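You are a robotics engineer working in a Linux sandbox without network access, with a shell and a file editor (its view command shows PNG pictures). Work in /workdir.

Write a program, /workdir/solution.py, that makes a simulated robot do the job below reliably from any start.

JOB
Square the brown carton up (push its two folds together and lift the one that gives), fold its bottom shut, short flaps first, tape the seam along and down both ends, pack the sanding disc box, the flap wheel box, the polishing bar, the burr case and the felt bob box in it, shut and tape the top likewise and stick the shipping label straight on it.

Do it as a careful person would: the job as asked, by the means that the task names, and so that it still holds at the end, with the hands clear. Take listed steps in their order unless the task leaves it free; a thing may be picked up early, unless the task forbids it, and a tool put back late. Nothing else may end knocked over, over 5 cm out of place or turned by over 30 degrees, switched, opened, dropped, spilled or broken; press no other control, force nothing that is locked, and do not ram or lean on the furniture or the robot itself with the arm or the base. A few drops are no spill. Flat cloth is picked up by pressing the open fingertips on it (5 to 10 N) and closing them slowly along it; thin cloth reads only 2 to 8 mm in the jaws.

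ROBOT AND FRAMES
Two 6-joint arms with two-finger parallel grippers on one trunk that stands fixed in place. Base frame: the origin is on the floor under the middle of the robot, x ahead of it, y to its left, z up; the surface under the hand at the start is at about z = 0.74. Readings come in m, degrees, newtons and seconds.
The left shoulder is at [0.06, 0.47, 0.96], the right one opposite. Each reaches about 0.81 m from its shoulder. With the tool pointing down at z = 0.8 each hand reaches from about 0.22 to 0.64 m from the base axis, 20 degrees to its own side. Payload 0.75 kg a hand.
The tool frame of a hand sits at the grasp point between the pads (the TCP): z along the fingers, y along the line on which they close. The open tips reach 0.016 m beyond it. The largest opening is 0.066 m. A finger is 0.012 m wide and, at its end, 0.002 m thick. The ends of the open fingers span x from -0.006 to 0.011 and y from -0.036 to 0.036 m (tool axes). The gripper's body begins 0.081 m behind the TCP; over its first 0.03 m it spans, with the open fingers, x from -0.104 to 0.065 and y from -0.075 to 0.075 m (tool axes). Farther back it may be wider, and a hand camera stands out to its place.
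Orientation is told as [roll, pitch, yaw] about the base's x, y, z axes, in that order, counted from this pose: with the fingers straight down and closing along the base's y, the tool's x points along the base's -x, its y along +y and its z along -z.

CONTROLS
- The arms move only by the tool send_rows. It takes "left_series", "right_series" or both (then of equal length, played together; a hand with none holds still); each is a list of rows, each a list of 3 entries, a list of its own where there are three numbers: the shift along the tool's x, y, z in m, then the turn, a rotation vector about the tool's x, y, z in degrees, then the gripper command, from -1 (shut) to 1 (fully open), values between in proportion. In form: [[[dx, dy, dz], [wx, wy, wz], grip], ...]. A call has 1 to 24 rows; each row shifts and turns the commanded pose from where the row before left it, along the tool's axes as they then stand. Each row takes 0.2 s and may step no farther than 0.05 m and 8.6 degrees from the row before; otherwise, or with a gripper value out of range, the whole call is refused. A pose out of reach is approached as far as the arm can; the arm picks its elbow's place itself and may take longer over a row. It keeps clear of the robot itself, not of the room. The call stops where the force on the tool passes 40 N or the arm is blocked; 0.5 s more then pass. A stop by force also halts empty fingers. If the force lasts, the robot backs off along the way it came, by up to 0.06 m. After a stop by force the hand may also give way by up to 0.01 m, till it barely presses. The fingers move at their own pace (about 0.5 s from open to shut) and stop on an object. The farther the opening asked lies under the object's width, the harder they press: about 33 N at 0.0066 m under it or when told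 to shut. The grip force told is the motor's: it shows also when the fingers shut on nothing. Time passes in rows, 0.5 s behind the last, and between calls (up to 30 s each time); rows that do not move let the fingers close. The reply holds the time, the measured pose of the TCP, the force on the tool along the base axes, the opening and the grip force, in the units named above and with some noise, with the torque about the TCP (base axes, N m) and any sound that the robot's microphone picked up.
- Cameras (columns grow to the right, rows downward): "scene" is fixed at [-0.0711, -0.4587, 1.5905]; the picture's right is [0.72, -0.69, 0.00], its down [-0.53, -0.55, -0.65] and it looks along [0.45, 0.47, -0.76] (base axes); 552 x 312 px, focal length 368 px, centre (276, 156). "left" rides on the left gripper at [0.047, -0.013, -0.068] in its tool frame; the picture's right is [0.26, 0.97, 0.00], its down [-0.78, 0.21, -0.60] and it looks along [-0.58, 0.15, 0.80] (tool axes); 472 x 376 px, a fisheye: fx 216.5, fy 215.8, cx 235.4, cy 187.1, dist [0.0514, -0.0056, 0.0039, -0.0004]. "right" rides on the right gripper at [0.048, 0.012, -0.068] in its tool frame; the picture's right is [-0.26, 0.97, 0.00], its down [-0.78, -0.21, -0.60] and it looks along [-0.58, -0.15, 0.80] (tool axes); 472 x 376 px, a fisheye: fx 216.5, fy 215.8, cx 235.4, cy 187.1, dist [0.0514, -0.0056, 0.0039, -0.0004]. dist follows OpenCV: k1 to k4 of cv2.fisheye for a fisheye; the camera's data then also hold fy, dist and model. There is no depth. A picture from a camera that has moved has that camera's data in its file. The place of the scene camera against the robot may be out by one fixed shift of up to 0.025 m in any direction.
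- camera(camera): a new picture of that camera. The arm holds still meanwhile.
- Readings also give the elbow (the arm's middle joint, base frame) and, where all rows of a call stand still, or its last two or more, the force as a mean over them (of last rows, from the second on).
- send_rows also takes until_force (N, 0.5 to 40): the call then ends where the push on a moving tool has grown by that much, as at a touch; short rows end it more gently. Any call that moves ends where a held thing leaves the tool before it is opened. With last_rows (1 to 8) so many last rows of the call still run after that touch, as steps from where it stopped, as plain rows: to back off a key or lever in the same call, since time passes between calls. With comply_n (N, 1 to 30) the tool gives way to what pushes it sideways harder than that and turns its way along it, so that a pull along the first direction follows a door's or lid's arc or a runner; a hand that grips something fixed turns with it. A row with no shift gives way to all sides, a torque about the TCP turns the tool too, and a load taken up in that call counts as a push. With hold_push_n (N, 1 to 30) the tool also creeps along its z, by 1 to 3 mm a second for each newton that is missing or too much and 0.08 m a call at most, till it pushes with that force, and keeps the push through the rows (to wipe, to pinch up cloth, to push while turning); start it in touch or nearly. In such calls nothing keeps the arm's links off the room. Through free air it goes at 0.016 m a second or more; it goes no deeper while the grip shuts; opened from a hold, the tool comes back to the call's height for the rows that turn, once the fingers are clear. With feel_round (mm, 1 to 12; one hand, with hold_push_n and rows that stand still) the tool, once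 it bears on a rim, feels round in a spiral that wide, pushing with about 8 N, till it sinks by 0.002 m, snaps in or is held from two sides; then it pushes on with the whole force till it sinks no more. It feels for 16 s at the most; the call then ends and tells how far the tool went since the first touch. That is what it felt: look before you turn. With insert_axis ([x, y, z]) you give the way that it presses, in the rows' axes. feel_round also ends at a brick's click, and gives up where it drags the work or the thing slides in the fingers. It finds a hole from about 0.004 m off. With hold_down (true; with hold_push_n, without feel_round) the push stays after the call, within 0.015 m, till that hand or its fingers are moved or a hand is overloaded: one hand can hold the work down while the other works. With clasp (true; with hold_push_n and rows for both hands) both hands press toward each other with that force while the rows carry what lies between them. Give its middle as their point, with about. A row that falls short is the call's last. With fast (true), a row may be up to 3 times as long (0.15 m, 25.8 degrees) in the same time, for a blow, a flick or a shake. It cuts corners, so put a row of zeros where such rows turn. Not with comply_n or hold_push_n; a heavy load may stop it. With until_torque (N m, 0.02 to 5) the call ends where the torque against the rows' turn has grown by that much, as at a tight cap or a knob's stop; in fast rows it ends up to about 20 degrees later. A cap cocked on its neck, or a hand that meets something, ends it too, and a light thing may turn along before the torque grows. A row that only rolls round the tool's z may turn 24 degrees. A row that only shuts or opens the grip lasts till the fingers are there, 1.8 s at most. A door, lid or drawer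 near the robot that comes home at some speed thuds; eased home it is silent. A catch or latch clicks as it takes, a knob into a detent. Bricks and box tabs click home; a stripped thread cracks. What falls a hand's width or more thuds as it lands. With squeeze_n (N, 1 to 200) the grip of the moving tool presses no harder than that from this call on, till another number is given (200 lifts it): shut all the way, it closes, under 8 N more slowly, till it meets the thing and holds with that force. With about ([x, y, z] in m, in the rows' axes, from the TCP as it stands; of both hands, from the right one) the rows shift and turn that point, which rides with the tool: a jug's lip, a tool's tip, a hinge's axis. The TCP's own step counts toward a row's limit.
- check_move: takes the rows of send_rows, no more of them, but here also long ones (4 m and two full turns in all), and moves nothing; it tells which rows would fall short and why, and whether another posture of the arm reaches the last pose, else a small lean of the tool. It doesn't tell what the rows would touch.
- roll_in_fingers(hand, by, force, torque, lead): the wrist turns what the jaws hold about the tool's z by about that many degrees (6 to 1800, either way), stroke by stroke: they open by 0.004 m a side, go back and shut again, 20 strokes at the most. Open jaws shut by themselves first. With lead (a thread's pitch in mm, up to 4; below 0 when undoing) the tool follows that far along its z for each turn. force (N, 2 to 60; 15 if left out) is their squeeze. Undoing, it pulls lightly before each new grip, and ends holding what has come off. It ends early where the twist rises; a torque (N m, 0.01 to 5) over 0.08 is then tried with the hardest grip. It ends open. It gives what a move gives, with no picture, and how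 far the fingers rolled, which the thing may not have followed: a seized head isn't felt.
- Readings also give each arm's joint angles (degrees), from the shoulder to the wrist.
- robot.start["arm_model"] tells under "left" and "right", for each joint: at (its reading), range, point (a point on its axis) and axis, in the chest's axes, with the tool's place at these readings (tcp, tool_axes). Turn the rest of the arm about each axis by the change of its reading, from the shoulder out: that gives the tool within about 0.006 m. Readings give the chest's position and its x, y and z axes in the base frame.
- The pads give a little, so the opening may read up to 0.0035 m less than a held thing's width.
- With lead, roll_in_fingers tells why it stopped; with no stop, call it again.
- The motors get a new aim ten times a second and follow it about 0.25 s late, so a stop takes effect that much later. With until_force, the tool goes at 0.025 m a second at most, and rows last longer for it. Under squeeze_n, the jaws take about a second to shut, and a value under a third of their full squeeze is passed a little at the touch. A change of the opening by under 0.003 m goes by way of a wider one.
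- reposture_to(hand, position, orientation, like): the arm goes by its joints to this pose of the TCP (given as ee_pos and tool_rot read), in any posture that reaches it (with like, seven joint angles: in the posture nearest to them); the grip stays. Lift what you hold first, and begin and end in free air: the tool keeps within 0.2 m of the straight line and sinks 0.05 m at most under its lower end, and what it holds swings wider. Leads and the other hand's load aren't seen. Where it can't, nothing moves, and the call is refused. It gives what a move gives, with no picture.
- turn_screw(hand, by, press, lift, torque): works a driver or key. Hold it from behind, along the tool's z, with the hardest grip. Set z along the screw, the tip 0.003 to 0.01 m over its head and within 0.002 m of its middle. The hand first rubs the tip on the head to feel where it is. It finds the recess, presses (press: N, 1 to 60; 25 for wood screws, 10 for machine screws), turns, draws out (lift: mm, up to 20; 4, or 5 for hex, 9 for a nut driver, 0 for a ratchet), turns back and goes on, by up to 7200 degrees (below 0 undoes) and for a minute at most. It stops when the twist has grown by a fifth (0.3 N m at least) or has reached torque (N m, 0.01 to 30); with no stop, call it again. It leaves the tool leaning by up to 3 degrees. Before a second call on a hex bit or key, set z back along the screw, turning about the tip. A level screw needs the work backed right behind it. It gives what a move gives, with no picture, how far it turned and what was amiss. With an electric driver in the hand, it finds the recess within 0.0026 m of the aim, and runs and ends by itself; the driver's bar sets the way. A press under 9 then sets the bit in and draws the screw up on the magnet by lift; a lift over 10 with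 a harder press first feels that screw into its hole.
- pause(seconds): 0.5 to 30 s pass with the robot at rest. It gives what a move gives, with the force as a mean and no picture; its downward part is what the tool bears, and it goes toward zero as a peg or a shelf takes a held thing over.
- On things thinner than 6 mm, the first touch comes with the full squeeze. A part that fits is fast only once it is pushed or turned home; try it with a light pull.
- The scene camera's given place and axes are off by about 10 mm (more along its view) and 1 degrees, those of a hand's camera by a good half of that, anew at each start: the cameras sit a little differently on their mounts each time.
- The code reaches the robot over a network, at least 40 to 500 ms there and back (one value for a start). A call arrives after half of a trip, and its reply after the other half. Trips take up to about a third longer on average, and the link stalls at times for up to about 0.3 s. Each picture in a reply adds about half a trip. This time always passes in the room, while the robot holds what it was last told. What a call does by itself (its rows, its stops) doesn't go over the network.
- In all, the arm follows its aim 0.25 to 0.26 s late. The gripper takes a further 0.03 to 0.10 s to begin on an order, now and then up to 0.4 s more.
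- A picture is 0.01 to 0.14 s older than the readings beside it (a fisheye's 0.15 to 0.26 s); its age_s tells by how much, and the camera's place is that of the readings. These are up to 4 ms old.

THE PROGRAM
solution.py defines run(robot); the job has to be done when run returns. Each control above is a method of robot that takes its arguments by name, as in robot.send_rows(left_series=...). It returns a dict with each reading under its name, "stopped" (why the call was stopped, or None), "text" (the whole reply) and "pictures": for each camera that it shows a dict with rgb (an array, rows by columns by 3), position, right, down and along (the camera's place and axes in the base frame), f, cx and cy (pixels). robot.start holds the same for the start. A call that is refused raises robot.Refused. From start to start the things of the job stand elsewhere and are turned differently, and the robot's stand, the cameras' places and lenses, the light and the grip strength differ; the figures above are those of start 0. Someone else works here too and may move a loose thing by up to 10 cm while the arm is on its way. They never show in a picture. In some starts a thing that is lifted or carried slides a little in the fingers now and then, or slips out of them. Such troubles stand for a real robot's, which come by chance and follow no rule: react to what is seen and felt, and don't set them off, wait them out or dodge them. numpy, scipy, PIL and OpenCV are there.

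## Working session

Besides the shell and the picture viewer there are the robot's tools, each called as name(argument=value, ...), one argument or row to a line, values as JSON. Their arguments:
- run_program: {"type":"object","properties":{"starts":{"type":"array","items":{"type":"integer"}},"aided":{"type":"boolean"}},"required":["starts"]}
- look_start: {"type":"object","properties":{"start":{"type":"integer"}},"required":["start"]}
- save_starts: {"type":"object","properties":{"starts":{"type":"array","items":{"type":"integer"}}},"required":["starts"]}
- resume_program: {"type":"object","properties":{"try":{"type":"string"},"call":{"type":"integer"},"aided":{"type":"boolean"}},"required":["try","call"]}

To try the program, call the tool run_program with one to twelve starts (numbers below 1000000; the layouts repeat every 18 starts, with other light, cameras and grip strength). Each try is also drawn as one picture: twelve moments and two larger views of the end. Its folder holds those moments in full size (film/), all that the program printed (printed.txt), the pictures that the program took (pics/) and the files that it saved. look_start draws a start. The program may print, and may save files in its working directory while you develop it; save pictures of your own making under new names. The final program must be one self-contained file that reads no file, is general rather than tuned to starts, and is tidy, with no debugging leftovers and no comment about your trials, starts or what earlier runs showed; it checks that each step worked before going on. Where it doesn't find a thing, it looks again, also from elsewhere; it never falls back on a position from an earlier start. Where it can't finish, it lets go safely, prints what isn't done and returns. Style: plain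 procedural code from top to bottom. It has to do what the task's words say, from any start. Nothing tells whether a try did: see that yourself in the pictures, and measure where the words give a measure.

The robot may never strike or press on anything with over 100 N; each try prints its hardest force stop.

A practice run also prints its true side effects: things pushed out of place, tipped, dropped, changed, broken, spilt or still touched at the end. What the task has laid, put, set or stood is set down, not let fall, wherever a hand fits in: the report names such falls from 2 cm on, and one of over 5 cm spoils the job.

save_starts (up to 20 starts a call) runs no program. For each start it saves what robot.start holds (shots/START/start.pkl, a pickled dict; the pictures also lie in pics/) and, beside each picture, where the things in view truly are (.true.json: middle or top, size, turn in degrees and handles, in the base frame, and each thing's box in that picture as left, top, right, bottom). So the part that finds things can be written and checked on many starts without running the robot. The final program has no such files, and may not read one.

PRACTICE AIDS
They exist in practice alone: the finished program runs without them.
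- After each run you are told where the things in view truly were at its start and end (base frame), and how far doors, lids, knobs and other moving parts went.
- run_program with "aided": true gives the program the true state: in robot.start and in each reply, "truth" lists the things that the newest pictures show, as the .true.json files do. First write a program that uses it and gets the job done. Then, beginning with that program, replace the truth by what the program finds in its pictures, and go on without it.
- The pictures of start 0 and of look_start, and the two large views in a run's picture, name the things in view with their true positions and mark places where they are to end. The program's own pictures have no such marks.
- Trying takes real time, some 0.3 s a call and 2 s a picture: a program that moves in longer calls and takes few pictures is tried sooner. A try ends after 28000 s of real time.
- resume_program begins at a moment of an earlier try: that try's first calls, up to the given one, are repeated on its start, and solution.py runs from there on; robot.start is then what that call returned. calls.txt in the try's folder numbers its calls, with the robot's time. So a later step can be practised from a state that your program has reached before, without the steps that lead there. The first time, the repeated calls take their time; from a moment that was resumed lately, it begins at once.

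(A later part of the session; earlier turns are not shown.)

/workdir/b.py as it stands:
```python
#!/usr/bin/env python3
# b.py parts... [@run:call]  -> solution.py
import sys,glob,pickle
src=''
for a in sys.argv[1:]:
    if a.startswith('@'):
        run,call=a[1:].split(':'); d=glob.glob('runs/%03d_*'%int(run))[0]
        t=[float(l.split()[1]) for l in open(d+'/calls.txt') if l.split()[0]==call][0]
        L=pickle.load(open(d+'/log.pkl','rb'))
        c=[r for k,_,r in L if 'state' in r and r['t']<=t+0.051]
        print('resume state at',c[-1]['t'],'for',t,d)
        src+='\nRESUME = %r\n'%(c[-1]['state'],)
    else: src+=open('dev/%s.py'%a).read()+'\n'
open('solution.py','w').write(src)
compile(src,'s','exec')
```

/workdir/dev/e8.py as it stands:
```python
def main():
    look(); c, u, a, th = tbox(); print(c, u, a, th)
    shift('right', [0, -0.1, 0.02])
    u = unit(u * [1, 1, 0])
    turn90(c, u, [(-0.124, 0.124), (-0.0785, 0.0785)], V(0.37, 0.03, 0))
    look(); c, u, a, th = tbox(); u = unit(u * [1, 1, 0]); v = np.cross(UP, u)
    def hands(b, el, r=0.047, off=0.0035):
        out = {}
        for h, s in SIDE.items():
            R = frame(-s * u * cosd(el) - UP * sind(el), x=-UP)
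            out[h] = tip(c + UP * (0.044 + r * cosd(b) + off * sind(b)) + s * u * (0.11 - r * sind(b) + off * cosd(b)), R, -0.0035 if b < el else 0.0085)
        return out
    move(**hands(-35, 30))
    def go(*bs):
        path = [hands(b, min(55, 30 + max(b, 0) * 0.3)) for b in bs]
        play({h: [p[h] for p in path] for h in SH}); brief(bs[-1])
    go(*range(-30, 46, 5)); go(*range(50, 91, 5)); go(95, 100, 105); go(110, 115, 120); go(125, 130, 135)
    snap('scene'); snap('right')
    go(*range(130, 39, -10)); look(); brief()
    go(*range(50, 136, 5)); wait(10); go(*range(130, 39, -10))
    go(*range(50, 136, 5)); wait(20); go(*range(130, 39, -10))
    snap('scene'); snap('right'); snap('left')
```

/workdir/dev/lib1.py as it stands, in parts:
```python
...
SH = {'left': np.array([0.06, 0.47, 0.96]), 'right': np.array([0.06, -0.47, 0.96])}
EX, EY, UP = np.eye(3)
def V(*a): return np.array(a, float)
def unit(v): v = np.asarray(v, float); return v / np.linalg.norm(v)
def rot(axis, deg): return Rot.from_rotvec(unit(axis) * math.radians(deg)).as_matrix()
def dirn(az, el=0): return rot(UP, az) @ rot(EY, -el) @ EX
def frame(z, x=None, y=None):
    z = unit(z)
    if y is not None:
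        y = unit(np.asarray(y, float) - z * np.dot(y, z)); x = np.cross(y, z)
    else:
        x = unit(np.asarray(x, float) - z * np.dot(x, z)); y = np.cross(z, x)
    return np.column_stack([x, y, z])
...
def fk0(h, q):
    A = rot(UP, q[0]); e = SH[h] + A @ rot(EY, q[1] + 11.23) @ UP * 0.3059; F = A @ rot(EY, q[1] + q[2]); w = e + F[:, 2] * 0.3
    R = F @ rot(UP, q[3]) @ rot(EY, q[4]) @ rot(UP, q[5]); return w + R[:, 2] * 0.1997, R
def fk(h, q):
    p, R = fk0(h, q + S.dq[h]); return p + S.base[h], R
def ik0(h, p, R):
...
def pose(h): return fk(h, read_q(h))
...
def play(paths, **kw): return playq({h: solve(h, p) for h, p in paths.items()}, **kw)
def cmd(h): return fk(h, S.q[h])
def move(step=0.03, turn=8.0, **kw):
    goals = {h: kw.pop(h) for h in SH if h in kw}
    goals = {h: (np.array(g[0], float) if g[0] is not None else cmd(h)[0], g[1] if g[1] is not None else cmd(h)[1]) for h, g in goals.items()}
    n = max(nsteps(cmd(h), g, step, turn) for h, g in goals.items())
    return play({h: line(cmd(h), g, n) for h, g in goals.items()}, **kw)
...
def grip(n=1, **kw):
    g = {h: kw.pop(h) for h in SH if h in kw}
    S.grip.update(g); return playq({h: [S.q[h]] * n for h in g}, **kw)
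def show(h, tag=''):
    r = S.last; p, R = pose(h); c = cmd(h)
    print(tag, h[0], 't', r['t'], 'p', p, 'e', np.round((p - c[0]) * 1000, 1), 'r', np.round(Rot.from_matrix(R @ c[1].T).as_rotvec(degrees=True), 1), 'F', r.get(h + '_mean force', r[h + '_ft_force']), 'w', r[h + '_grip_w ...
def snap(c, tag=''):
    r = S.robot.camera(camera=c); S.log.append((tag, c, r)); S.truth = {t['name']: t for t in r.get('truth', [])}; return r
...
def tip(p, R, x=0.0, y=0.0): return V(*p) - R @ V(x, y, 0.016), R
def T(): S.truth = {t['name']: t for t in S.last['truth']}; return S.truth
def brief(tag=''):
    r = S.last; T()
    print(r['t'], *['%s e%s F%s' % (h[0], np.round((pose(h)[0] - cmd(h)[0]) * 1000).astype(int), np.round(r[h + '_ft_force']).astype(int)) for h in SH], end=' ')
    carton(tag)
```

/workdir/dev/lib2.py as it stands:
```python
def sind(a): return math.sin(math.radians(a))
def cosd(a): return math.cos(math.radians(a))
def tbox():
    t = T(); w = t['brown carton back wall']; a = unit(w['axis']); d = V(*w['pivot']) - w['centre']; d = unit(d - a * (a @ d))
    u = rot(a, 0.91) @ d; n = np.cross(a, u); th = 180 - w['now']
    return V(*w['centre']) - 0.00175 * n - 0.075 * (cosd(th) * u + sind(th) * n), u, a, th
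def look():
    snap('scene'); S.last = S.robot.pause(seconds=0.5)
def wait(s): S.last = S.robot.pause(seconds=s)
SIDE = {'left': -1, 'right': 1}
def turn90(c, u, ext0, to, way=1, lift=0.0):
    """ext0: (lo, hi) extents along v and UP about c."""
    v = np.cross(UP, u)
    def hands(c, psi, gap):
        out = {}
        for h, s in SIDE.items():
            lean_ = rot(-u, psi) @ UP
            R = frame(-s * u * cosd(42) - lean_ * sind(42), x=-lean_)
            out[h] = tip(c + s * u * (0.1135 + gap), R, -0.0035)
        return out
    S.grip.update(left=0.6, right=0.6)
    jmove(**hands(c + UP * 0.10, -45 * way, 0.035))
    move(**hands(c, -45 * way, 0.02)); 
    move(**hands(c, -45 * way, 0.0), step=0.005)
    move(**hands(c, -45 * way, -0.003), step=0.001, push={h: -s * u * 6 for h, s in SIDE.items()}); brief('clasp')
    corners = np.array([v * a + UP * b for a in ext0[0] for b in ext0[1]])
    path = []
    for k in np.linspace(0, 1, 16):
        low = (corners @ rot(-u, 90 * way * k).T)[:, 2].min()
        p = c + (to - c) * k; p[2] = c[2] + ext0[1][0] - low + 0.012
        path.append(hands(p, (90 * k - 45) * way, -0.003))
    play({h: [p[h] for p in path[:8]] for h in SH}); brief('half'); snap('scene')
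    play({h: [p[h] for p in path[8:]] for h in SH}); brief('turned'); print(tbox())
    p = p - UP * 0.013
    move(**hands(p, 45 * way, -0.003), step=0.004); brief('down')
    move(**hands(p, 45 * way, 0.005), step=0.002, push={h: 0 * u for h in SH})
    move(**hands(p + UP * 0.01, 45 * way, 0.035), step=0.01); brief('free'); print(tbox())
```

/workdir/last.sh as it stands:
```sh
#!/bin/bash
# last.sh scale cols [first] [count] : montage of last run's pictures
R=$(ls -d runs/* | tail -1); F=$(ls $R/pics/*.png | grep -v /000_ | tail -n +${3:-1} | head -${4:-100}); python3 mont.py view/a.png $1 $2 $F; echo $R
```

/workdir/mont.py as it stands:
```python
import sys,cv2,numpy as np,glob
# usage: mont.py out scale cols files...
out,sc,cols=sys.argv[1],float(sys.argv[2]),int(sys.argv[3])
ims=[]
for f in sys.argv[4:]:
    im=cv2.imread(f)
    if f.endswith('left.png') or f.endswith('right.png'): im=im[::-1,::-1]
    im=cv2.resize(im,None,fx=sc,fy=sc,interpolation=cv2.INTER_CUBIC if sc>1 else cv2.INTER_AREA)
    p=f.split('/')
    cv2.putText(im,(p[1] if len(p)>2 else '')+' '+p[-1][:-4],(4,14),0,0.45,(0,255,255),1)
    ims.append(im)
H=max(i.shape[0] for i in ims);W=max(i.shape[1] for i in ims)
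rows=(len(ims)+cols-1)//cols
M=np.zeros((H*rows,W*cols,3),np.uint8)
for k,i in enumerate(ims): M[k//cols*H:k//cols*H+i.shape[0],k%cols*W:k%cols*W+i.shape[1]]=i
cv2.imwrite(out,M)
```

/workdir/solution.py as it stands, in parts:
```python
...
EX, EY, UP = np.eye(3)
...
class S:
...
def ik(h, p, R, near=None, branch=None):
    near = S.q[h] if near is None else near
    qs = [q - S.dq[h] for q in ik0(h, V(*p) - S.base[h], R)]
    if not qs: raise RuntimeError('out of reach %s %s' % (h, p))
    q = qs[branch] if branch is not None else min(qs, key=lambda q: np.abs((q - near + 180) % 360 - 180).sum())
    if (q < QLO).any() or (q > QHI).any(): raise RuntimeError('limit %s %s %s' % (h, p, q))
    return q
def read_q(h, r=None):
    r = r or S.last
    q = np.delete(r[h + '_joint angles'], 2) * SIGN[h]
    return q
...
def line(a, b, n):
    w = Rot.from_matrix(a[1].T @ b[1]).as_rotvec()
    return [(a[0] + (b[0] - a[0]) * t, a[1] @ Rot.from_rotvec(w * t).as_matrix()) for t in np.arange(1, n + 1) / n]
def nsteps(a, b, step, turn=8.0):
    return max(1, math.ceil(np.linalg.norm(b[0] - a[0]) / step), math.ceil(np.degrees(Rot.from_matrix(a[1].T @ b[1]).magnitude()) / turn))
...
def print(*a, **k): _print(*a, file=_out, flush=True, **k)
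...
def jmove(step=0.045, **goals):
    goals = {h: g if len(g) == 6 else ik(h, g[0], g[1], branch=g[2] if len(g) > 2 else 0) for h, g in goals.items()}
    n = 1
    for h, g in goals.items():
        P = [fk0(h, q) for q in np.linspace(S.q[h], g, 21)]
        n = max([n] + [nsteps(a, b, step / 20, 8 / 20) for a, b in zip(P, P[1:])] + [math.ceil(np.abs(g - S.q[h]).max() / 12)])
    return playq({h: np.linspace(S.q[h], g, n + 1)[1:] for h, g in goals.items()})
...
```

View /workdir/view/a.png

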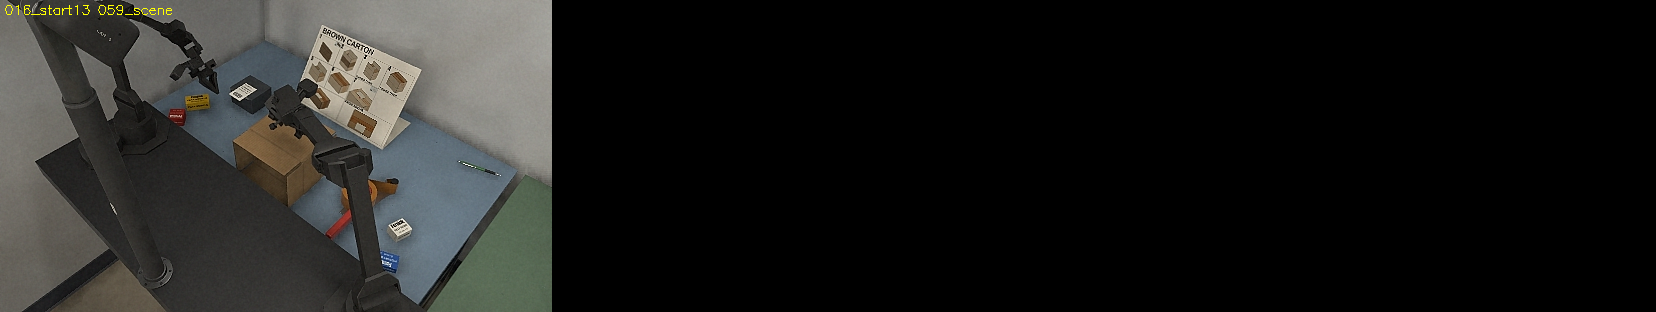

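```bash
cd /workdir && python3 - <<'EOF'
s=open('dev/lib2.py').read()
s=s.replace("SIDE = {",'''def pick(h, poses):
    best = None; errs = []
    for b in (0, 1):
        try:
            q0 = q = ik(h, *poses[0], branch=b); Q = [q]
            for A, B in zip(poses, poses[1:]):
                for p, R in line(A, B, nsteps(A, B, 0.03)): q = ik(h, p, R, q); Q.append(q)
        except RuntimeError as e:
            errs.append(str(e)); continue
        if len(Q) > 1 and np.abs(np.diff(Q, axis=0)).max() > 90: errs.append('wrap'); continue
        cost = np.abs(q0 - S.q[h]).max()
        if best is None or cost < best[0]: best = cost, q0, np.min(Q, 0), np.max(Q, 0)
    if best is None: raise RuntimeError(errs)
    if 'MOCK' in globals(): print('pick', h, S.q[h].round(), best[1].round(), best[2].round(), best[3].round())
    return best[1]
def approach(*stages): return jmove(**{h: pick(h, [s[h] for s in stages if h in s]) for h in stages[0]})
SIDE = {''')
s=s.replace("jmove(**hands(c + UP * 0.10, -45 * way, 0.035))","approach(hands(c + UP * 0.10, -45 * way, 0.035), hands(c, -45 * way, 0), hands(c + UP * 0.07, 0, 0), hands(c + UP * 0.04, 45 * way, 0))")
s=s.replace("-0.003)","-0.002)").replace("-s * u * 6","-s * u * 4")
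open('dev/lib2.py','w').write(s)
EOF
cat > dry.py <<'EOF'
#!/usr/bin/env python3
# dry.py run[:call] : run solution.py on a perfect kinematic mock (truth frozen at that moment)
import sys,glob,pickle,os,numpy as np
run,_,call=sys.argv[1].partition(':'); d=glob.glob('runs/%03d_*'%int(run))[0]
L=pickle.load(open(d+'/log.pkl','rb'))
st=pickle.load(open('shots/%d/start.pkl'%(int(d.split('start')[1])%18),'rb'))
if call:
    t=[float(l.split()[1]) for l in open(d+'/calls.txt') if l.split()[0]==call][0]
    st=dict(st,**[r for k,_,r in L if 'state' in r and r['t']<=t+0.051][-1])
else: st['truth']=[r for k,_,r in L if 'truth' in r][0]['truth']
src=open('solution.py').read(); os.chdir('/tmp')
G={'MOCK':1}; exec(compile(src,'/workdir/solution.py','exec'),G)
class R:
    start=st; t=0
    class Refused(Exception): pass
    def rep(s):
        r=dict(st,stopped=None,text='t:',t=round(s.t,1))
        for h in('left','right'):
            if hasattr(G['S'],'q'): r[h+'_joint angles']=np.insert(G['S'].q[h]*G['SIGN'][h],2,0)
        return r
    def send_rows(s,**k): s.t+=.9+.2*len(k.get('left_series') or k.get('right_series')); return s.rep()
    def pause(s,seconds): s.t+=seconds; return s.rep()
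    def camera(s,**k): return s.rep()
G['brief']=lambda *a:None
G['run'](R()); print(open('/tmp/out.txt').read()[-3000:], 'time',G['S'].last['t'])
EOF
chmod +x dry.py; ./b.py lib1 lib2 e8 @15:42; ./dry.py 15:42
```

```text
resume state at 82.3 for 86.4 runs/015_start13
[0.3401 0.0524 0.8183] [ 0.02   -0.9998 -0.0023] [-0.9998 -0.02    0.    ] 92.9
pick left [  10.    2.  133.  -44.   61. -138.] [-33.  -6. 151.  42. -33.  33.] [-41.  -6. 111.  18. -76. -89.] [-21.  30. 152. 117. -33.  55.]
pick right [ 61.  16.  89. -17.  58.  66.] [ 49.   6. 134. -27. -22. -34.] [  34.    6.   92. -118.  -72.  -47.] [ 54.  39. 134. -11. -21. 109.]
(array([0.3401, 0.0524, 0.8183]), array([ 0.02  , -0.9998, -0.0023]), array([-0.9998, -0.02  ,  0.    ]), 92.9)
(array([0.3401, 0.0524, 0.8183]), array([ 0.02  , -0.9998, -0.0023]), array([-0.9998, -0.02  ,  0.    ]), 92.9)
 time 88.9
```

```bash
cd /workdir && python3 - <<'EOF'
s=open('dev/lib2.py').read()
s=s.replace("def approach(*stages): return jmove(**{h: pick(h, [s[h] for s in stages if h in s]) for h in stages[0]})",'''def grid(xs, ys, zs): return [(x, y, z) for x in xs for y in ys for z in zs]
HAND = np.array(grid([-4, 8], [-35, 0, 35], [16]) + grid([-20, 18], [-50, 50], [-25]) + grid([-35, 15], [-75, -25, 25, 75], [-77, -105])
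                + grid([-104, -70], [-21, 21], [-83, -128]) + grid([60], [-28, 28], [-68, -90]) + grid([-35, 35], [-35, 35], [-140, -185, -230])) / 1000
S.box = None
def body(h, q):
    p, R = fk(h, q); elbow = SH[h] + rot(UP, q[0]) @ rot(EY, q[1] + 11.23) @ UP * 0.3059
    return np.vstack([p + HAND @ R.T, np.linspace(p - 0.2 * R[:, 2], elbow, 6) - 0.035 * UP])
def clearance(qs):
    B = {h: body(h, qs.get(h, S.q[h])) for h in SH}; P = np.vstack([B[h] for h in qs])
    d = [P[:, 2].min() - 0.82, np.maximum(0.63 - P[:, 0], P[:, 2] - 1.01).min(), np.linalg.norm(B['left'][:, None] - B['right'], axis=2).min() - 0.04]
    if S.box is not None:
        d.append((np.abs((P - S.box[0]) @ S.box[1]) - S.box[2]).max(1).min())
    return np.array(d)
def raised(h, q):
    p, R = fk0(h, q); w = p - 0.1997 * R[:, 2] - SH[h]; r = min(0.36, math.hypot(w[0], w[1]))
    w = SH[h] + dirn(q[0] * 0.6) * r + UP * 0.19
    return np.r_[ik0(h, w + 0.1997 * R[:, 2], R)[0][:3], q[3:]]
def travel(**goals):
    here = {h: S.q[h] for h in goals}; need = np.minimum(0.02, np.minimum(clearance(here), clearance(goals)) - 0.003)
    up0, up1 = ({h: raised(h, q) for h, q in g.items()} for g in (here, goals))
    def worst(way): return min((clearance({h: a[h] + (b[h] - a[h]) * t for h in a}) - need).min() for a, b in zip([here] + way, way) for t in np.linspace(0, 1, 13))
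    ways = [[goals], [up0, goals], [up1, goals], [up0, up1, goals]]
    way = max(ways, key=lambda w: min(0, worst(w)))
    if 'MOCK' in globals() or worst(way) < 0: print('travel', len(way), round(worst(way), 3), need)
    for g in way: jmove(**g)
def approach(*stages): return travel(**{h: pick(h, [s[h] for s in stages if h in s]) for h in stages[0]})''')
s=s.replace("    S.grip.update(left=0.6, right=0.6)\n","    S.grip.update(left=0.6, right=0.6); S.box = c, np.column_stack([u, v, UP]), V(0.114, max(np.abs(ext0[0])), ext0[1][1])\n")
open('dev/lib2.py','w').write(s)
EOF
./b.py lib1 lib2 e8 @15:42; time ./dry.py 15:42
```

```text
resume state at 82.3 for 86.4 runs/015_start13
[0.3401 0.0524 0.8183] [ 0.02   -0.9998 -0.0023] [-0.9998 -0.02    0.    ] 92.9
pick left [  10.    2.  133.  -44.   61. -138.] [-33.  -6. 151.  42. -33.  33.] [-41.  -6. 111.  18. -76. -89.] [-21.  30. 152. 117. -33.  55.]
pick right [ 61.  16.  89. -17.  58.  66.] [ 49.   6. 134. -27. -22. -34.] [  34.    6.   92. -118.  -72.  -47.] [ 54.  39. 134. -11. -21. 109.]
travel 2 0.014 [0.02 0.02 0.02 0.02]
(array([0.3401, 0.0524, 0.8183]), array([ 0.02  , -0.9998, -0.0023]), array([-0.9998, -0.02  ,  0.    ]), 92.9)
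(array([0.3401, 0.0524, 0.8183]), array([ 0.02  , -0.9998, -0.0023]), array([-0.9998, -0.02  ,  0.    ]), 92.9)
 time 90.6
real	0m1.034s
user	0m1.052s
sys	0m0.047s
```

resume_program(
  try="015_start13",
  call=42,
  aided=true,
)

```text
start 13: the program ran to its end; ended at 184 s after 37 calls; force stops 0; side effects: none; picture: runs/017_start13/film.png
truly, at the start (base frame, m): brown carton middle [0.345, 0.15, 0.742], turned -90.0 degrees; sanding disc box middle [0.244, 0.519, 0.759], turned 133.0 degrees; brown carton inside top [0.303, 0.15, 0.818], turned -90.0 degrees; flap wheel box middle [0.354, 0.532, 0.758], turned -36.0 degrees; polishing bar middle [0.556, 0.234, 0.753], turned 130.0 degrees; burr case middle [0.271, -0.387, 0.751], turned 114.0 degrees; felt bob box middle [0.384, -0.366, 0.757], turned -19.0 degrees; shipping label middle [0.473, 0.395, 0.815], turned -90.0 degrees; brown carton back wall middle [0.345, 0.0, 0.751], turned to 178.0 degrees (shut 90.0, open 0.0); brown carton back top flap middle [0.431, 0.0, 0.751], turned to 0.0 degrees (shut 90.0, open 0.0); brown carton back bottom flap middle [0.259, 0.0, 0.751], turned to 0.0 degrees (shut 90.0, open 0.0); brown carton front top flap middle [0.431, 0.15, 0.742], turned to 0.0 degrees (shut 90.0, open 0.0); brown carton left wall middle [0.345, 0.185, 0.748], turned to 2.0 degrees (shut 90.0, open 0.0); brown carton front bottom flap middle [0.259, 0.15, 0.742], turned to 0.0 degrees (shut 90.0, open 0.0); brown carton left top flap middle [0.428, 0.185, 0.748], turned to 0.0 degrees (shut 90.0, open 0.0); red tape gun middle [0.363, -0.215, 0.769], turned 0.0 degrees
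truly, at the end (base frame, m): brown carton middle [0.286, 0.032, 0.864], turned -91.0 degrees; sanding disc box middle [0.244, 0.519, 0.759], turned 133.0 degrees; brown carton inside top [0.363, 0.03, 0.906], turned -91.0 degrees; flap wheel box middle [0.354, 0.532, 0.758], turned -36.0 degrees; burr case middle [0.271, -0.387, 0.751], turned 114.0 degrees; felt bob box middle [0.384, -0.366, 0.757], turned -19.0 degrees; shipping label middle [0.473, 0.395, 0.815], turned -90.0 degrees; brown carton left bottom flap middle [0.364, 0.104, 0.914], turned to 81.3 degrees (shut 90.0, open 0.0); brown carton right bottom flap middle [0.362, -0.045, 0.914], turned to 80.7 degrees (shut 90.0, open 0.0); brown carton left wall middle [0.365, 0.141, 0.864], turned to 89.5 degrees (shut 90.0, open 0.0); brown carton right wall middle [0.361, -0.082, 0.864], turned to 89.5 degrees (shut 90.0, open 0.0); brown carton front bottom flap middle [0.286, 0.032, 0.95], turned to -0.6 degrees (shut 90.0, open 0.0); brown carton back bottom flap middle [0.441, 0.028, 0.95], turned to -1.2 degrees (shut 90.0, open 0.0); brown carton back wall middle [0.44, 0.028, 0.864], turned to 90.5 degrees (shut 90.0, open 0.0); brown carton left top flap middle [0.365, 0.141, 0.782], turned to -0.0 degrees (shut 90.0, open 0.0); brown carton right top flap middle [0.361, -0.082, 0.782], turned to 0.0 degrees (shut 90.0, open 0.0)
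truly, parts that move: brown carton back wall turns from 90 (shut) to 0 (open) degrees: 178 at the start, 86.5 to 178 on the way, 90.5 at the end; brown carton back top flap turns from 90 (shut) to 0 (open) degrees: 0 at the start, 0 to 0 on the way, 0 at the end; brown carton back bottom flap turns from 90 (shut) to 0 (open) degrees: 0 at the start, -4.8 to 0 on the way, -1.2 at the end; brown carton front top flap turns from 90 (shut) to 0 (open) degrees: 0 at the start, 0 to 0 on the way, 0 at the end; brown carton left wall turns from 90 (shut) to 0 (open) degrees: 2 at the start, 2 to 93.5 on the way, 89.5 at the end; brown carton front bottom flap turns from 90 (shut) to 0 (open) degrees: 0 at the start, -0.6 to 8.1 on the way, -0.6 at the end; brown carton left top flap turns from 90 (shut) to 0 (open) degrees: 0 at the start, 0 to 0 on the way, -0 at the end; brown carton right wall turns from 90 (shut) to 0 (open) degrees: 92.9 at the start, 89.5 to 93.5 on the way, 89.5 at the end
```

```bash
cd /workdir && cat > o.sh <<'EOF'
#!/bin/bash
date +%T; R=$(ls -d runs/* | tail -1); cat $R/out.txt; tail -1 $R/calls.txt; ./last.sh ${1:-1.0} ${2:-3} ${3:-1} ${4:-100}
EOF
chmod +x o.sh; ./o.sh 1 3 2
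```

```text
23:14:00
[0.3401 0.0524 0.8183] [ 0.02   -0.9998 -0.0023] [-0.9998 -0.02    0.    ] 92.9
105.9 l e[ 2  1 -2] F[-4 12  6] r e[ 1 -2  0] F[ -2 -12   3] clasp lw=90 rw=90 [([0.342, 0.052, 0.742], -89.0, 0)]
108.4 l e[ 1  1 -3] F[-5  5  0] r e[1 0 0] F[-4 -5  0] half lw=92 rw=92 [([0.298, 0.041, 0.835], -91.0, 48)]
111.3 l e[ 0  0 -3] F[-5  7  2] r e[ 1  0 -2] F[-6 -6  1] turned lw=94 rw=94 [([0.288, 0.028, 0.867], -91.0, 90)]
(array([0.3643, 0.0313, 0.8661]), array([-0.0114, -0.9997,  0.02  ]), array([0.    , 0.02  , 0.9998]), 93.5)
112.9 l e[2 1 0] F[-3  6  4] r e[3 0 4] F[ 0 -7  6] down lw=92 rw=92 [([0.289, 0.03, 0.864], -91.0, 90)]
116.1 l e[-1  1 -6] F[ 5 -3 -3] r e[-1  0 -3] F[ 5  3 -3] free lw=92 rw=92 [([0.289, 0.03, 0.864], -91.0, 90)]
(array([0.3653, 0.0319, 0.864 ]), array([-0.0114, -0.9999,  0.    ]), array([0., 0., 1.]), 92.3)
124.0 l e[ 3  5 -6] F[-4 10  0] r e[ 4 -5 -2] F[ -4 -10   1] 45 lbf=39 lw=90 rbf=44 rw=90 [([0.293, 0.028, 0.864], -90.0, 90)]
126.6 l e[ 1  2 -1] F[1 2 6] r e[ 2 -3  2] F[2 0 6] 90 lbf=91 lw=90 rbf=85 rw=90 [([0.291, 0.026, 0.864], -90.0, 90)]
128.0 l e[1 0 4] F[ 1  4 11] r e[ 0 -1  3] F[ 3 -2 10] 105 lbf=100 lw=91 rbf=98 rw=91 [([0.291, 0.026, 0.864], -90.0, 90)]
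129.4 l e[ 4 -4 16] F[ 1  3 27] r e[ 3  2 14] F[ 4 -1 23] 120 lbf=100 lw=91 rbf=99 rw=91 [([0.291, 0.026, 0.864], -90.0, 90)]
130.8 l e[ 2 -3  4] F[ 1 -4  5] r e[ 1  8 23] F[ 3  5 26] 135 bbf=-5 fbf=8 lbf=132 lw=90 rbf=101 rw=90 [([0.281, 0.026, 0.863], -90.0, 90)]
134.5 l e[ 0 -1 -6] F[ 5 -2 -1] r e[-1 -1 -3] F[ 5  3 -2] 40 lbf=73 lw=90 rbf=57 rw=90 [([0.286, 0.029, 0.864], -91.0, 90)]
136.2 l e[ 0  0 -5] F[ 4 -3  0] r e[-1 -2 -2] F[4 4 0]  lbf=73 lw=90 rbf=57 rw=90 [([0.286, 0.029, 0.864], -91.0, 90)]
140.7 l e[-1 -3  0] F[ 2 -5  8] r e[-2  1  1] F[1 3 4] 135 lbf=134 lw=90 rbf=128 rw=90 [([0.286, 0.03, 0.864], -91.0, 90)]
154.5 l e[ 1  1 -5] F[ 5 -4 -1] r e[-1 -1 -2] F[ 5  4 -1] 40 lbf=81 lw=90 rbf=79 rw=90 [([0.286, 0.031, 0.864], -91.0, 90)]
158.9 l e[ 0 -3  1] F[ 2 -4  8] r e[-2  1  1] F[0 2 4] 135 lbf=134 lw=90 rbf=128 rw=90 [([0.286, 0.03, 0.864], -91.0, 90)]
182.5 l e[ 3  1 -6] F[ 6 -3 -1] r e[-2 -2 -1] F[ 5  5 -1] 40 lbf=81 lw=90 rbf=81 rw=90 [([0.286, 0.032, 0.864], -91.0, 90)]
79 183.8 s camera
runs/017_start13
```

View /workdir/view/a.png

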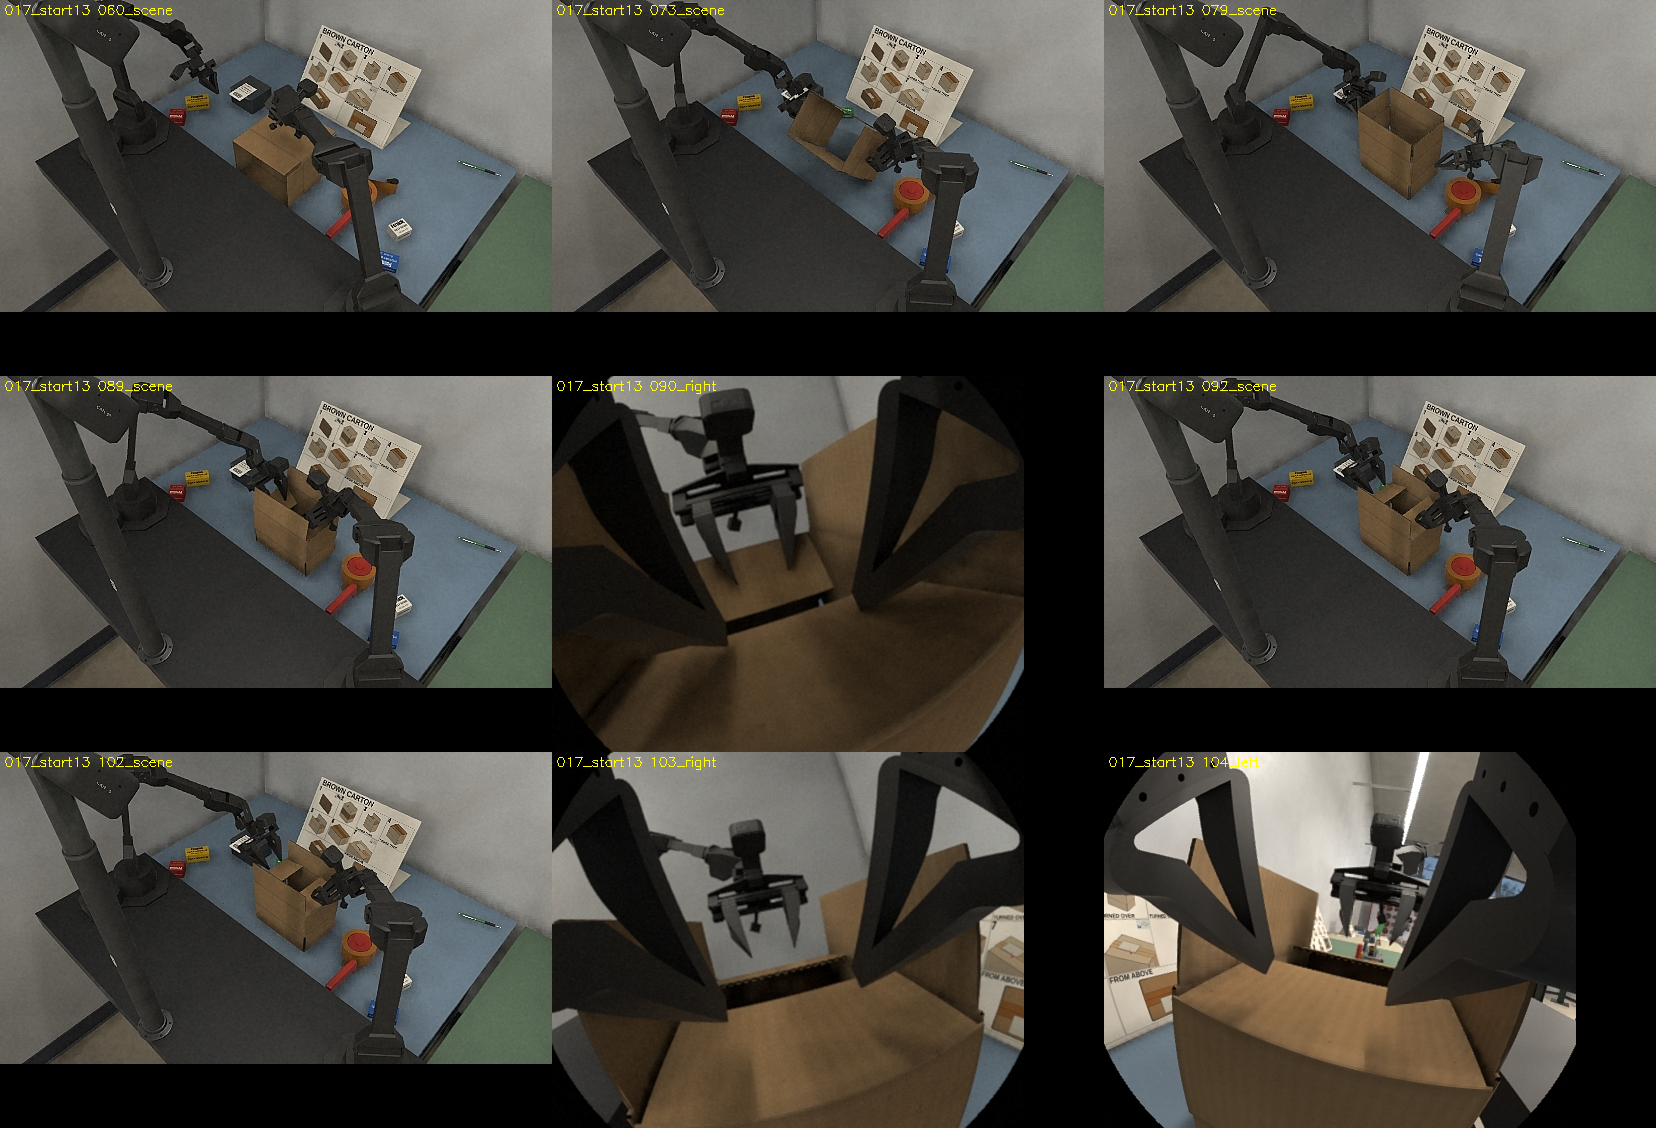

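```bash
cd /workdir
cat >> dev/lib2.py <<'EOF'
def azim(d): return math.degrees(math.atan2(d[1], d[0]))
def slide(c, yaw, to, yaw1, top):
    def hands(c, yaw, gap):
        out = {}; u = dirn(yaw)
        for h, s in SIDE.items():
            lean_ = rot(-u, -45 if s > 0 else 0) @ UP
            out[h] = tip(c + s * u * (0.1135 + gap), frame(-s * u * cosd(42) - lean_ * sind(42), x=-lean_), -0.0035)
        return out
    S.grip.update(left=0.6, right=0.6); S.box = c, rot(UP, yaw), V(0.114, 0.079, top)
    approach(hands(c + UP * 0.05, yaw, 0.035), hands(c, yaw, 0), hands(to, yaw1, 0))
    move(**hands(c, yaw, 0.02)); move(**hands(c, yaw, 0.0), step=0.005)
    move(**hands(c, yaw, -0.002), step=0.001, push={h: -s * dirn(yaw) * 4 for h, s in SIDE.items()})
    path = [hands(c + (to - c) * k + UP * 0.008, yaw + (yaw1 - yaw) * k, -0.002) for k in np.linspace(0, 1, 10)]
    play({h: [p[h] for p in path] for h in SH}, push={h: -s * dirn(yaw1) * 4 for h, s in SIDE.items()})
    move(**hands(to, yaw1, -0.002), step=0.004)
    move(**hands(to, yaw1, 0.005), step=0.002, push={h: np.zeros(3) for h in SH})
    move(**hands(to + UP * 0.03, yaw1, 0.03), step=0.01); brief('slid'); S.box = to, rot(UP, yaw1), V(0.114, 0.079, top)
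GRASP = V(-0.195, 0.0335, -0.003), frame(V(sind(20), 0, -cosd(20)), x=EX)
def held(p, G): return V(*p) + G @ GRASP[0], G @ GRASP[1]
def gun_axes(s, lead): x = -UP * cosd(lead) - s * sind(lead); z = np.cross(UP, s); return np.column_stack([x, np.cross(z, x), z])
def lookat(h, target, frm):
    z = unit(V(*target) - frm); R = frame(z, x=-UP) @ rot(EY, 36)
    return V(*frm) - R @ V(0.047, 0, -0.068), R
def gunt(tag=''):
    g = T().get('red tape gun'); p, R = pose('right'); G = R @ GRASP[1].T
    if g: print(tag, 'gun off', np.round(G.T @ (g['centre'] - p) + GRASP[0] - V(-0.143, 0.0505, 0), 3), S.last['right_grip_width'], S.last['right_ft_torque'])
EOF
cat > dev/e9.py <<'EOF'
def main():
    look(); c, u, a, th = tbox()
    move(**{h: (cmd(h)[0] + s * u * 0.07 + UP * 0.01, None) for h, s in SIDE.items()})
    slide(c, azim(u), V(0.39, 0.02, c[2]), -45, 0.124)
    look(); c, u, a, th = tbox()
    if 'MOCK' in globals(): c, u = V(0.39, 0.02, c[2]), dirn(-45)
    u = unit(u * [1, 1, 0]); v = np.cross(UP, u); print(c, azim(u), th)
    def hands(b, r=0.05, off=0.0035):
        P = {s: c + UP * (0.0485 + r * cosd(b) + off * sind(b)) + s * v * (0.075 - r * sind(b) + off * cosd(b)) for s in (1, -1)}
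        el = 30 + max(b, 0) * 0.17
        return dict(right=tip(P[-1], frame(v * cosd(el) - UP * sind(el), x=-UP), -0.0035 if b < el else 0.0085),
                    left=tip(P[1], rot(u, -25) @ frame(u * sind(35) - UP * cosd(35), x=-u), 0.0085))
    approach(hands(-35), hands(0), hands(90))
    def go(*bs):
        path = [hands(b) for b in bs]
        play({h: [p[h] for p in path] for h in SH}); brief(bs[-1])
    go(*range(-30, 16, 5)); go(20, 25, 30); go(*range(35, 61, 5)); snap('scene'); go(*range(65, 93, 3)); snap('scene'); wait(10)
    go(*range(80, -11, -10)); look(); brief()
    c, u, a, th = tbox()
    if 'MOCK' in globals(): c, u = V(0.39, 0.02, c[2]), dirn(-45)
    u = unit(u * [1, 1, 0]); v = np.cross(UP, u); print(c, azim(u), th)
    S.grip.update(left=1, right=1)
    R = frame(u * sind(40) - UP * cosd(40), x=-u)
    roller = V(0.506, -0.2655, 0.770); G = np.eye(3)
    move(**{h: (cmd(h)[0] + UP * 0.05, None) for h in SH})
    approach(dict(left=tip(c - 0.06 * u + UP * 0.15, R, 0.0085), right=held(roller + UP * 0.1, G)), dict(right=held(roller, G)))
    snap('left')
    move(left=tip(c - 0.06 * u + UP * 0.052, R, 0.0085), step=0.007, push={'left': -8 * UP}); brief('hold'); snap('left'); snap('right')
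    move(right=held(roller, G), step=0.015); grip(right=-1, n=3); look(); gunt()
    move(right=held(roller + UP * 0.05, G), step=0.007); gunt(); show('right'); snap('right')
    move(right=held(roller + UP * 0.15, G), step=0.015); gunt(); wait(3); gunt(); snap('scene')
EOF
./b.py lib1 lib2 e9 @17:79; ./dry.py 17:79
```

```text
resume state at 182.5 for 183.8 runs/017_start13
pick left [-22.   3. 120. 123. -55. -72.] [-23.   8. 123. 117. -51. -63.] [-63.   8. 122. -54. -51. -63.] [-23.  17. 135. 117. -14.  46.]
pick right [  33.    8.  112. -125.  -47.   89.] [ 45.   6. 135. -29. -23. -32.] [  27.    6.   77. -112.  -64.  -44.] [ 50.  46. 135. -15. -23.  15.]
travel 2 0.005 [0.02 0.02 0.02 0.02]
[0.39  0.02  0.864] -45.00000000000001 89.5
pick right [  24.   45.   73. -115.  -69.   20.] [  67.    5.  126. -115.   20.  126.] [  61.    5.   97. -115.   16.   42.] [ 67.  22. 126. -33.  22. 126.]
pick left [-66.   0. 139. -73. -17.  64.] [-33.  20.  91. -40.  43.  32.] [-43.  19.  91. -41.  31.  27.] [-33.  21.  96. -37.  43.  32.]
travel 2 -0.006 [ 0.02    0.02    0.02   -0.0071]
[0.39  0.02  0.864] -45.00000000000001 89.5
pick left [-35.  17.  85. -33.  49.  22.] [-59.   3. 101.  17.  37. -19.] [-59.   3. 101.  17.  37. -19.] [-59.   3. 101.  17.  37. -19.]
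pick right [ 66.   1. 117. -79.  19.  88.] [  53.    4.  128.  -28.   40. -107.] [  53.    4.  128.  -47.   24. -107.] [ 53.  20. 131. -28.  40. -86.]
travel 1 -0.006 [0.02   0.02   0.02   0.0109]
 r t 66.9 p [ 0.311 -0.232  0.817] e [0. 0. 0.] r [0. 0. 0.] F [5.3, 4.7, -0.9] w 0.053 0.1 q [ 53  11 130 -35  31 -99]
 time 72.2
```

```bash
cd /workdir && sed -i 's/hands(to + UP \* 0.03, yaw1, 0.03), step=0.01)/hands(to + UP * 0.06, yaw1, 0.04), step=0.015)/' dev/lib2.py && sed -i 's/    approach(hands(-35), hands(0), hands(90))/    S.grip["left"] = -1; approach({h: (p + UP * 0.05 - SIDE[h] * v * 0.02, R) for h, (p, R) in hands(-35).items()}, hands(0), hands(90)); move(**hands(-35))/; s/cmd(h)\[0\] + UP \* 0.05, None/cmd(h)[0] + UP * 0.07, None/' dev/e9.py && ./b.py lib1 lib2 e9 @17:79; ./dry.py 17:79 | grep -v pick
```

```text
resume state at 182.5 for 183.8 runs/017_start13
travel 2 0.005 [0.02 0.02 0.02 0.02]
[0.39  0.02  0.864] -45.00000000000001 89.5
travel 2 -0.019 [0.02 0.02 0.02 0.02]
[0.39  0.02  0.864] -45.00000000000001 89.5
travel 1 -0.005 [0.02 0.02 0.02 0.02]
 r t 68.0 p [ 0.311 -0.232  0.817] e [0. 0. 0.] r [0. 0. 0.] F [5.3, 4.7, -0.9] w 0.053 0.1 q [ 53  11 130 -35  31 -99]
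 time 73.3
```

resume_program(
  try="017_start13",
  call=79,
  aided=true,
)

```text
start 13: the program ran to its end; ended at 266 s after 42 calls; force stops 0; side effects: to carton back bottom is still touched; to carton front bottom is still touched; to gun is still touched; picture: runs/018_start13/film.png
truly, at the start (base frame, m): brown carton middle [0.345, 0.15, 0.742], turned -90.0 degrees; sanding disc box middle [0.244, 0.519, 0.759], turned 133.0 degrees; brown carton inside top [0.303, 0.15, 0.818], turned -90.0 degrees; flap wheel box middle [0.354, 0.532, 0.758], turned -36.0 degrees; polishing bar middle [0.556, 0.234, 0.753], turned 130.0 degrees; burr case middle [0.271, -0.387, 0.751], turned 114.0 degrees; felt bob box middle [0.384, -0.366, 0.757], turned -19.0 degrees; shipping label middle [0.473, 0.395, 0.815], turned -90.0 degrees; brown carton back wall middle [0.345, 0.0, 0.751], turned to 178.0 degrees (shut 90.0, open 0.0); brown carton back top flap middle [0.431, 0.0, 0.751], turned to 0.0 degrees (shut 90.0, open 0.0); brown carton back bottom flap middle [0.259, 0.0, 0.751], turned to 0.0 degrees (shut 90.0, open 0.0); brown carton front top flap middle [0.431, 0.15, 0.742], turned to 0.0 degrees (shut 90.0, open 0.0); brown carton left wall middle [0.345, 0.185, 0.748], turned to 2.0 degrees (shut 90.0, open 0.0); brown carton front bottom flap middle [0.259, 0.15, 0.742], turned to 0.0 degrees (shut 90.0, open 0.0); brown carton left top flap middle [0.428, 0.185, 0.748], turned to 0.0 degrees (shut 90.0, open 0.0); red tape gun middle [0.363, -0.215, 0.769], turned 0.0 degrees
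truly, at the end (base frame, m): brown carton middle [0.334, -0.037, 0.864], turned -44.0 degrees; sanding disc box middle [0.244, 0.519, 0.759], turned 133.0 degrees; brown carton inside top [0.387, 0.019, 0.906], turned -44.0 degrees; flap wheel box middle [0.354, 0.532, 0.758], turned -36.0 degrees; polishing bar middle [0.556, 0.234, 0.753], turned 130.0 degrees; burr case middle [0.271, -0.387, 0.751], turned 114.0 degrees; felt bob box middle [0.384, -0.366, 0.757], turned -19.0 degrees; shipping label middle [0.473, 0.395, 0.815], turned -90.0 degrees; brown carton left bottom flap middle [0.334, 0.07, 0.908], turned to 90.0 degrees (shut 90.0, open 0.0); brown carton back bottom flap middle [0.414, 0.047, 0.912], turned to 90.3 degrees (shut 90.0, open 0.0); brown carton left wall middle [0.306, 0.096, 0.864], turned to 90.0 degrees (shut 90.0, open 0.0); brown carton front bottom flap middle [0.36, -0.009, 0.912], turned to 90.3 degrees (shut 90.0, open 0.0); red tape gun middle [0.353, -0.215, 0.886], turned 0.0 degrees; brown carton back wall middle [0.44, 0.074, 0.864], turned to 90.0 degrees (shut 90.0, open 0.0); brown carton right bottom flap middle [0.44, -0.032, 0.908], turned to 90.0 degrees (shut 90.0, open 0.0); brown carton left top flap middle [0.306, 0.096, 0.781], turned to -0.1 degrees (shut 90.0, open 0.0)
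truly, parts that move: brown carton back wall turns from 90 (shut) to 0 (open) degrees: 178 at the start, 86.5 to 178 on the way, 90 at the end; brown carton back top flap turns from 90 (shut) to 0 (open) degrees: 0 at the start, 0 to 16.1 on the way, 3.1 at the end; brown carton back bottom flap turns from 90 (shut) to 0 (open) degrees: 0 at the start, -4.8 to 90.3 on the way, 90.3 at the end; brown carton front top flap turns from 90 (shut) to 0 (open) degrees: 0 at the start, -3.4 to 13.3 on the way, 2 at the end; brown carton left wall turns from 90 (shut) to 0 (open) degrees: 2 at the start, 2 to 93.5 on the way, 90 at the end; brown carton front bottom flap turns from 90 (shut) to 0 (open) degrees: 0 at the start, -0.6 to 90.3 on the way, 90.3 at the end; brown carton left top flap turns from 90 (shut) to 0 (open) degrees: 0 at the start, -0.1 to 0 on the way, -0.1 at the end; brown carton right wall turns from 90 (shut) to 0 (open) degrees: 92.9 at the start, 88.5 to 93.5 on the way, 90.1 at the end
```

```bash
cd /workdir && ./o.sh 1 3 3
```

```text
23:20:43
205.2 l e[ 0  1 -4] F[ 3 -4  0] r e[ 0  1 -5] F[ 1  1 -3] slid lbf=81 lw=89 rbf=81 rw=89 [([0.335, -0.031, 0.864], -45.0, 90)]
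[0.3899 0.0226 0.864 ] -45.19881212775993 89.3
travel 2 -0.019 [0.02 0.02 0.02 0.02]
216.5 l e[  7   7 -11] F[ 8 -1  0] r e[-2  0  0] F[-6 -7  2] 15 bbf=7 fbf=9 lbf=81 lw=88 rbf=81 rw=88 [([0.336, -0.028, 0.864], -45.0, 90)]
217.9 l e[15 14 -8] F[10  6  4] r e[ 0 -2  3] F[ -9 -12   5] 30 bbf=14 btf=2 fbf=19 lbf=82 lw=90 rbf=81 rw=90 [([0.34, -0.028, 0.864], -46.0, 90)]
219.9 l e[45 39  5] F[12 22 12] r e[-1 -3  9] F[-15 -23  10] 60 bbf=19 btf=16 fbf=22 ftf=-3 lbf=82 lw=90 rbf=82 rw=90 [([0.356, -0.013, 0.864], -46.0, 91)]
223.2 l e[16  9  6] F[ 7  5 10] r e[-1  0  4] F[-5 -7  5] 92 bbf=78 fbf=83 ftf=13 lbf=89 lw=89 rbf=89 rw=89 [([0.334, -0.034, 0.862], -44.0, 89)]
237.4 l e[ 1  2 -7] F[-5  3  0] r e[-2 -1  0] F[ 2  5 -1] -10 bbf=51 fbf=48 ftf=2 lbf=87 lw=90 rbf=87 rw=90 [([0.333, -0.037, 0.864], -44.0, 90)]
239.1 l e[ 1  2 -6] F[-4  2 -1] r e[-2 -1  0] F[ 3  5 -2]  bbf=51 fbf=48 ftf=2 lbf=87 lw=90 rbf=87 rw=90 [([0.333, -0.037, 0.864], -44.0, 90)]
[0.3857 0.0198 0.864 ] -44.089999999999996 90.1
travel 1 -0.006 [0.02 0.02 0.02 0.02]
250.0 l e[ 0  2 -3] F[-4  5 20] r e[-2 -2 -3] F[0 0 1] hold bbf=90 fbf=90 lbf=90 lw=90 rbf=90 [([0.334, -0.036, 0.864], -44.0, 90)]
   >> 253.2 ["right hand out of reach, approached as far as the arm can: row 7 (row 7: the arm would meet the robot's body; short by 0.013 m and 0.0 degrees)"]
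 gun off [ 0.     0.001 -0.012] 0.0218 [0.15, -0.01, -0.01]
 gun off [-0.     0.001 -0.025] 0.0219 [0.03, 0.24, 0.05]
 r t 259.1 p [ 0.3132 -0.2315  0.8267] e [2.2 0.5 9.7] r [ 0.1 -0.1 -0.1] F [0.7, 0.4, -7.8] w 0.0219 23.8 q [  53   10  130  -33   33 -101]
 gun off [-0.011  0.001 -0.045] 0.0218 [0.02, 0.17, 0.03]
 gun off [-0.011  0.001 -0.045] 0.0218 [0.01, 0.12, 0.1]
121 265.9 s camera
runs/018_start13
```

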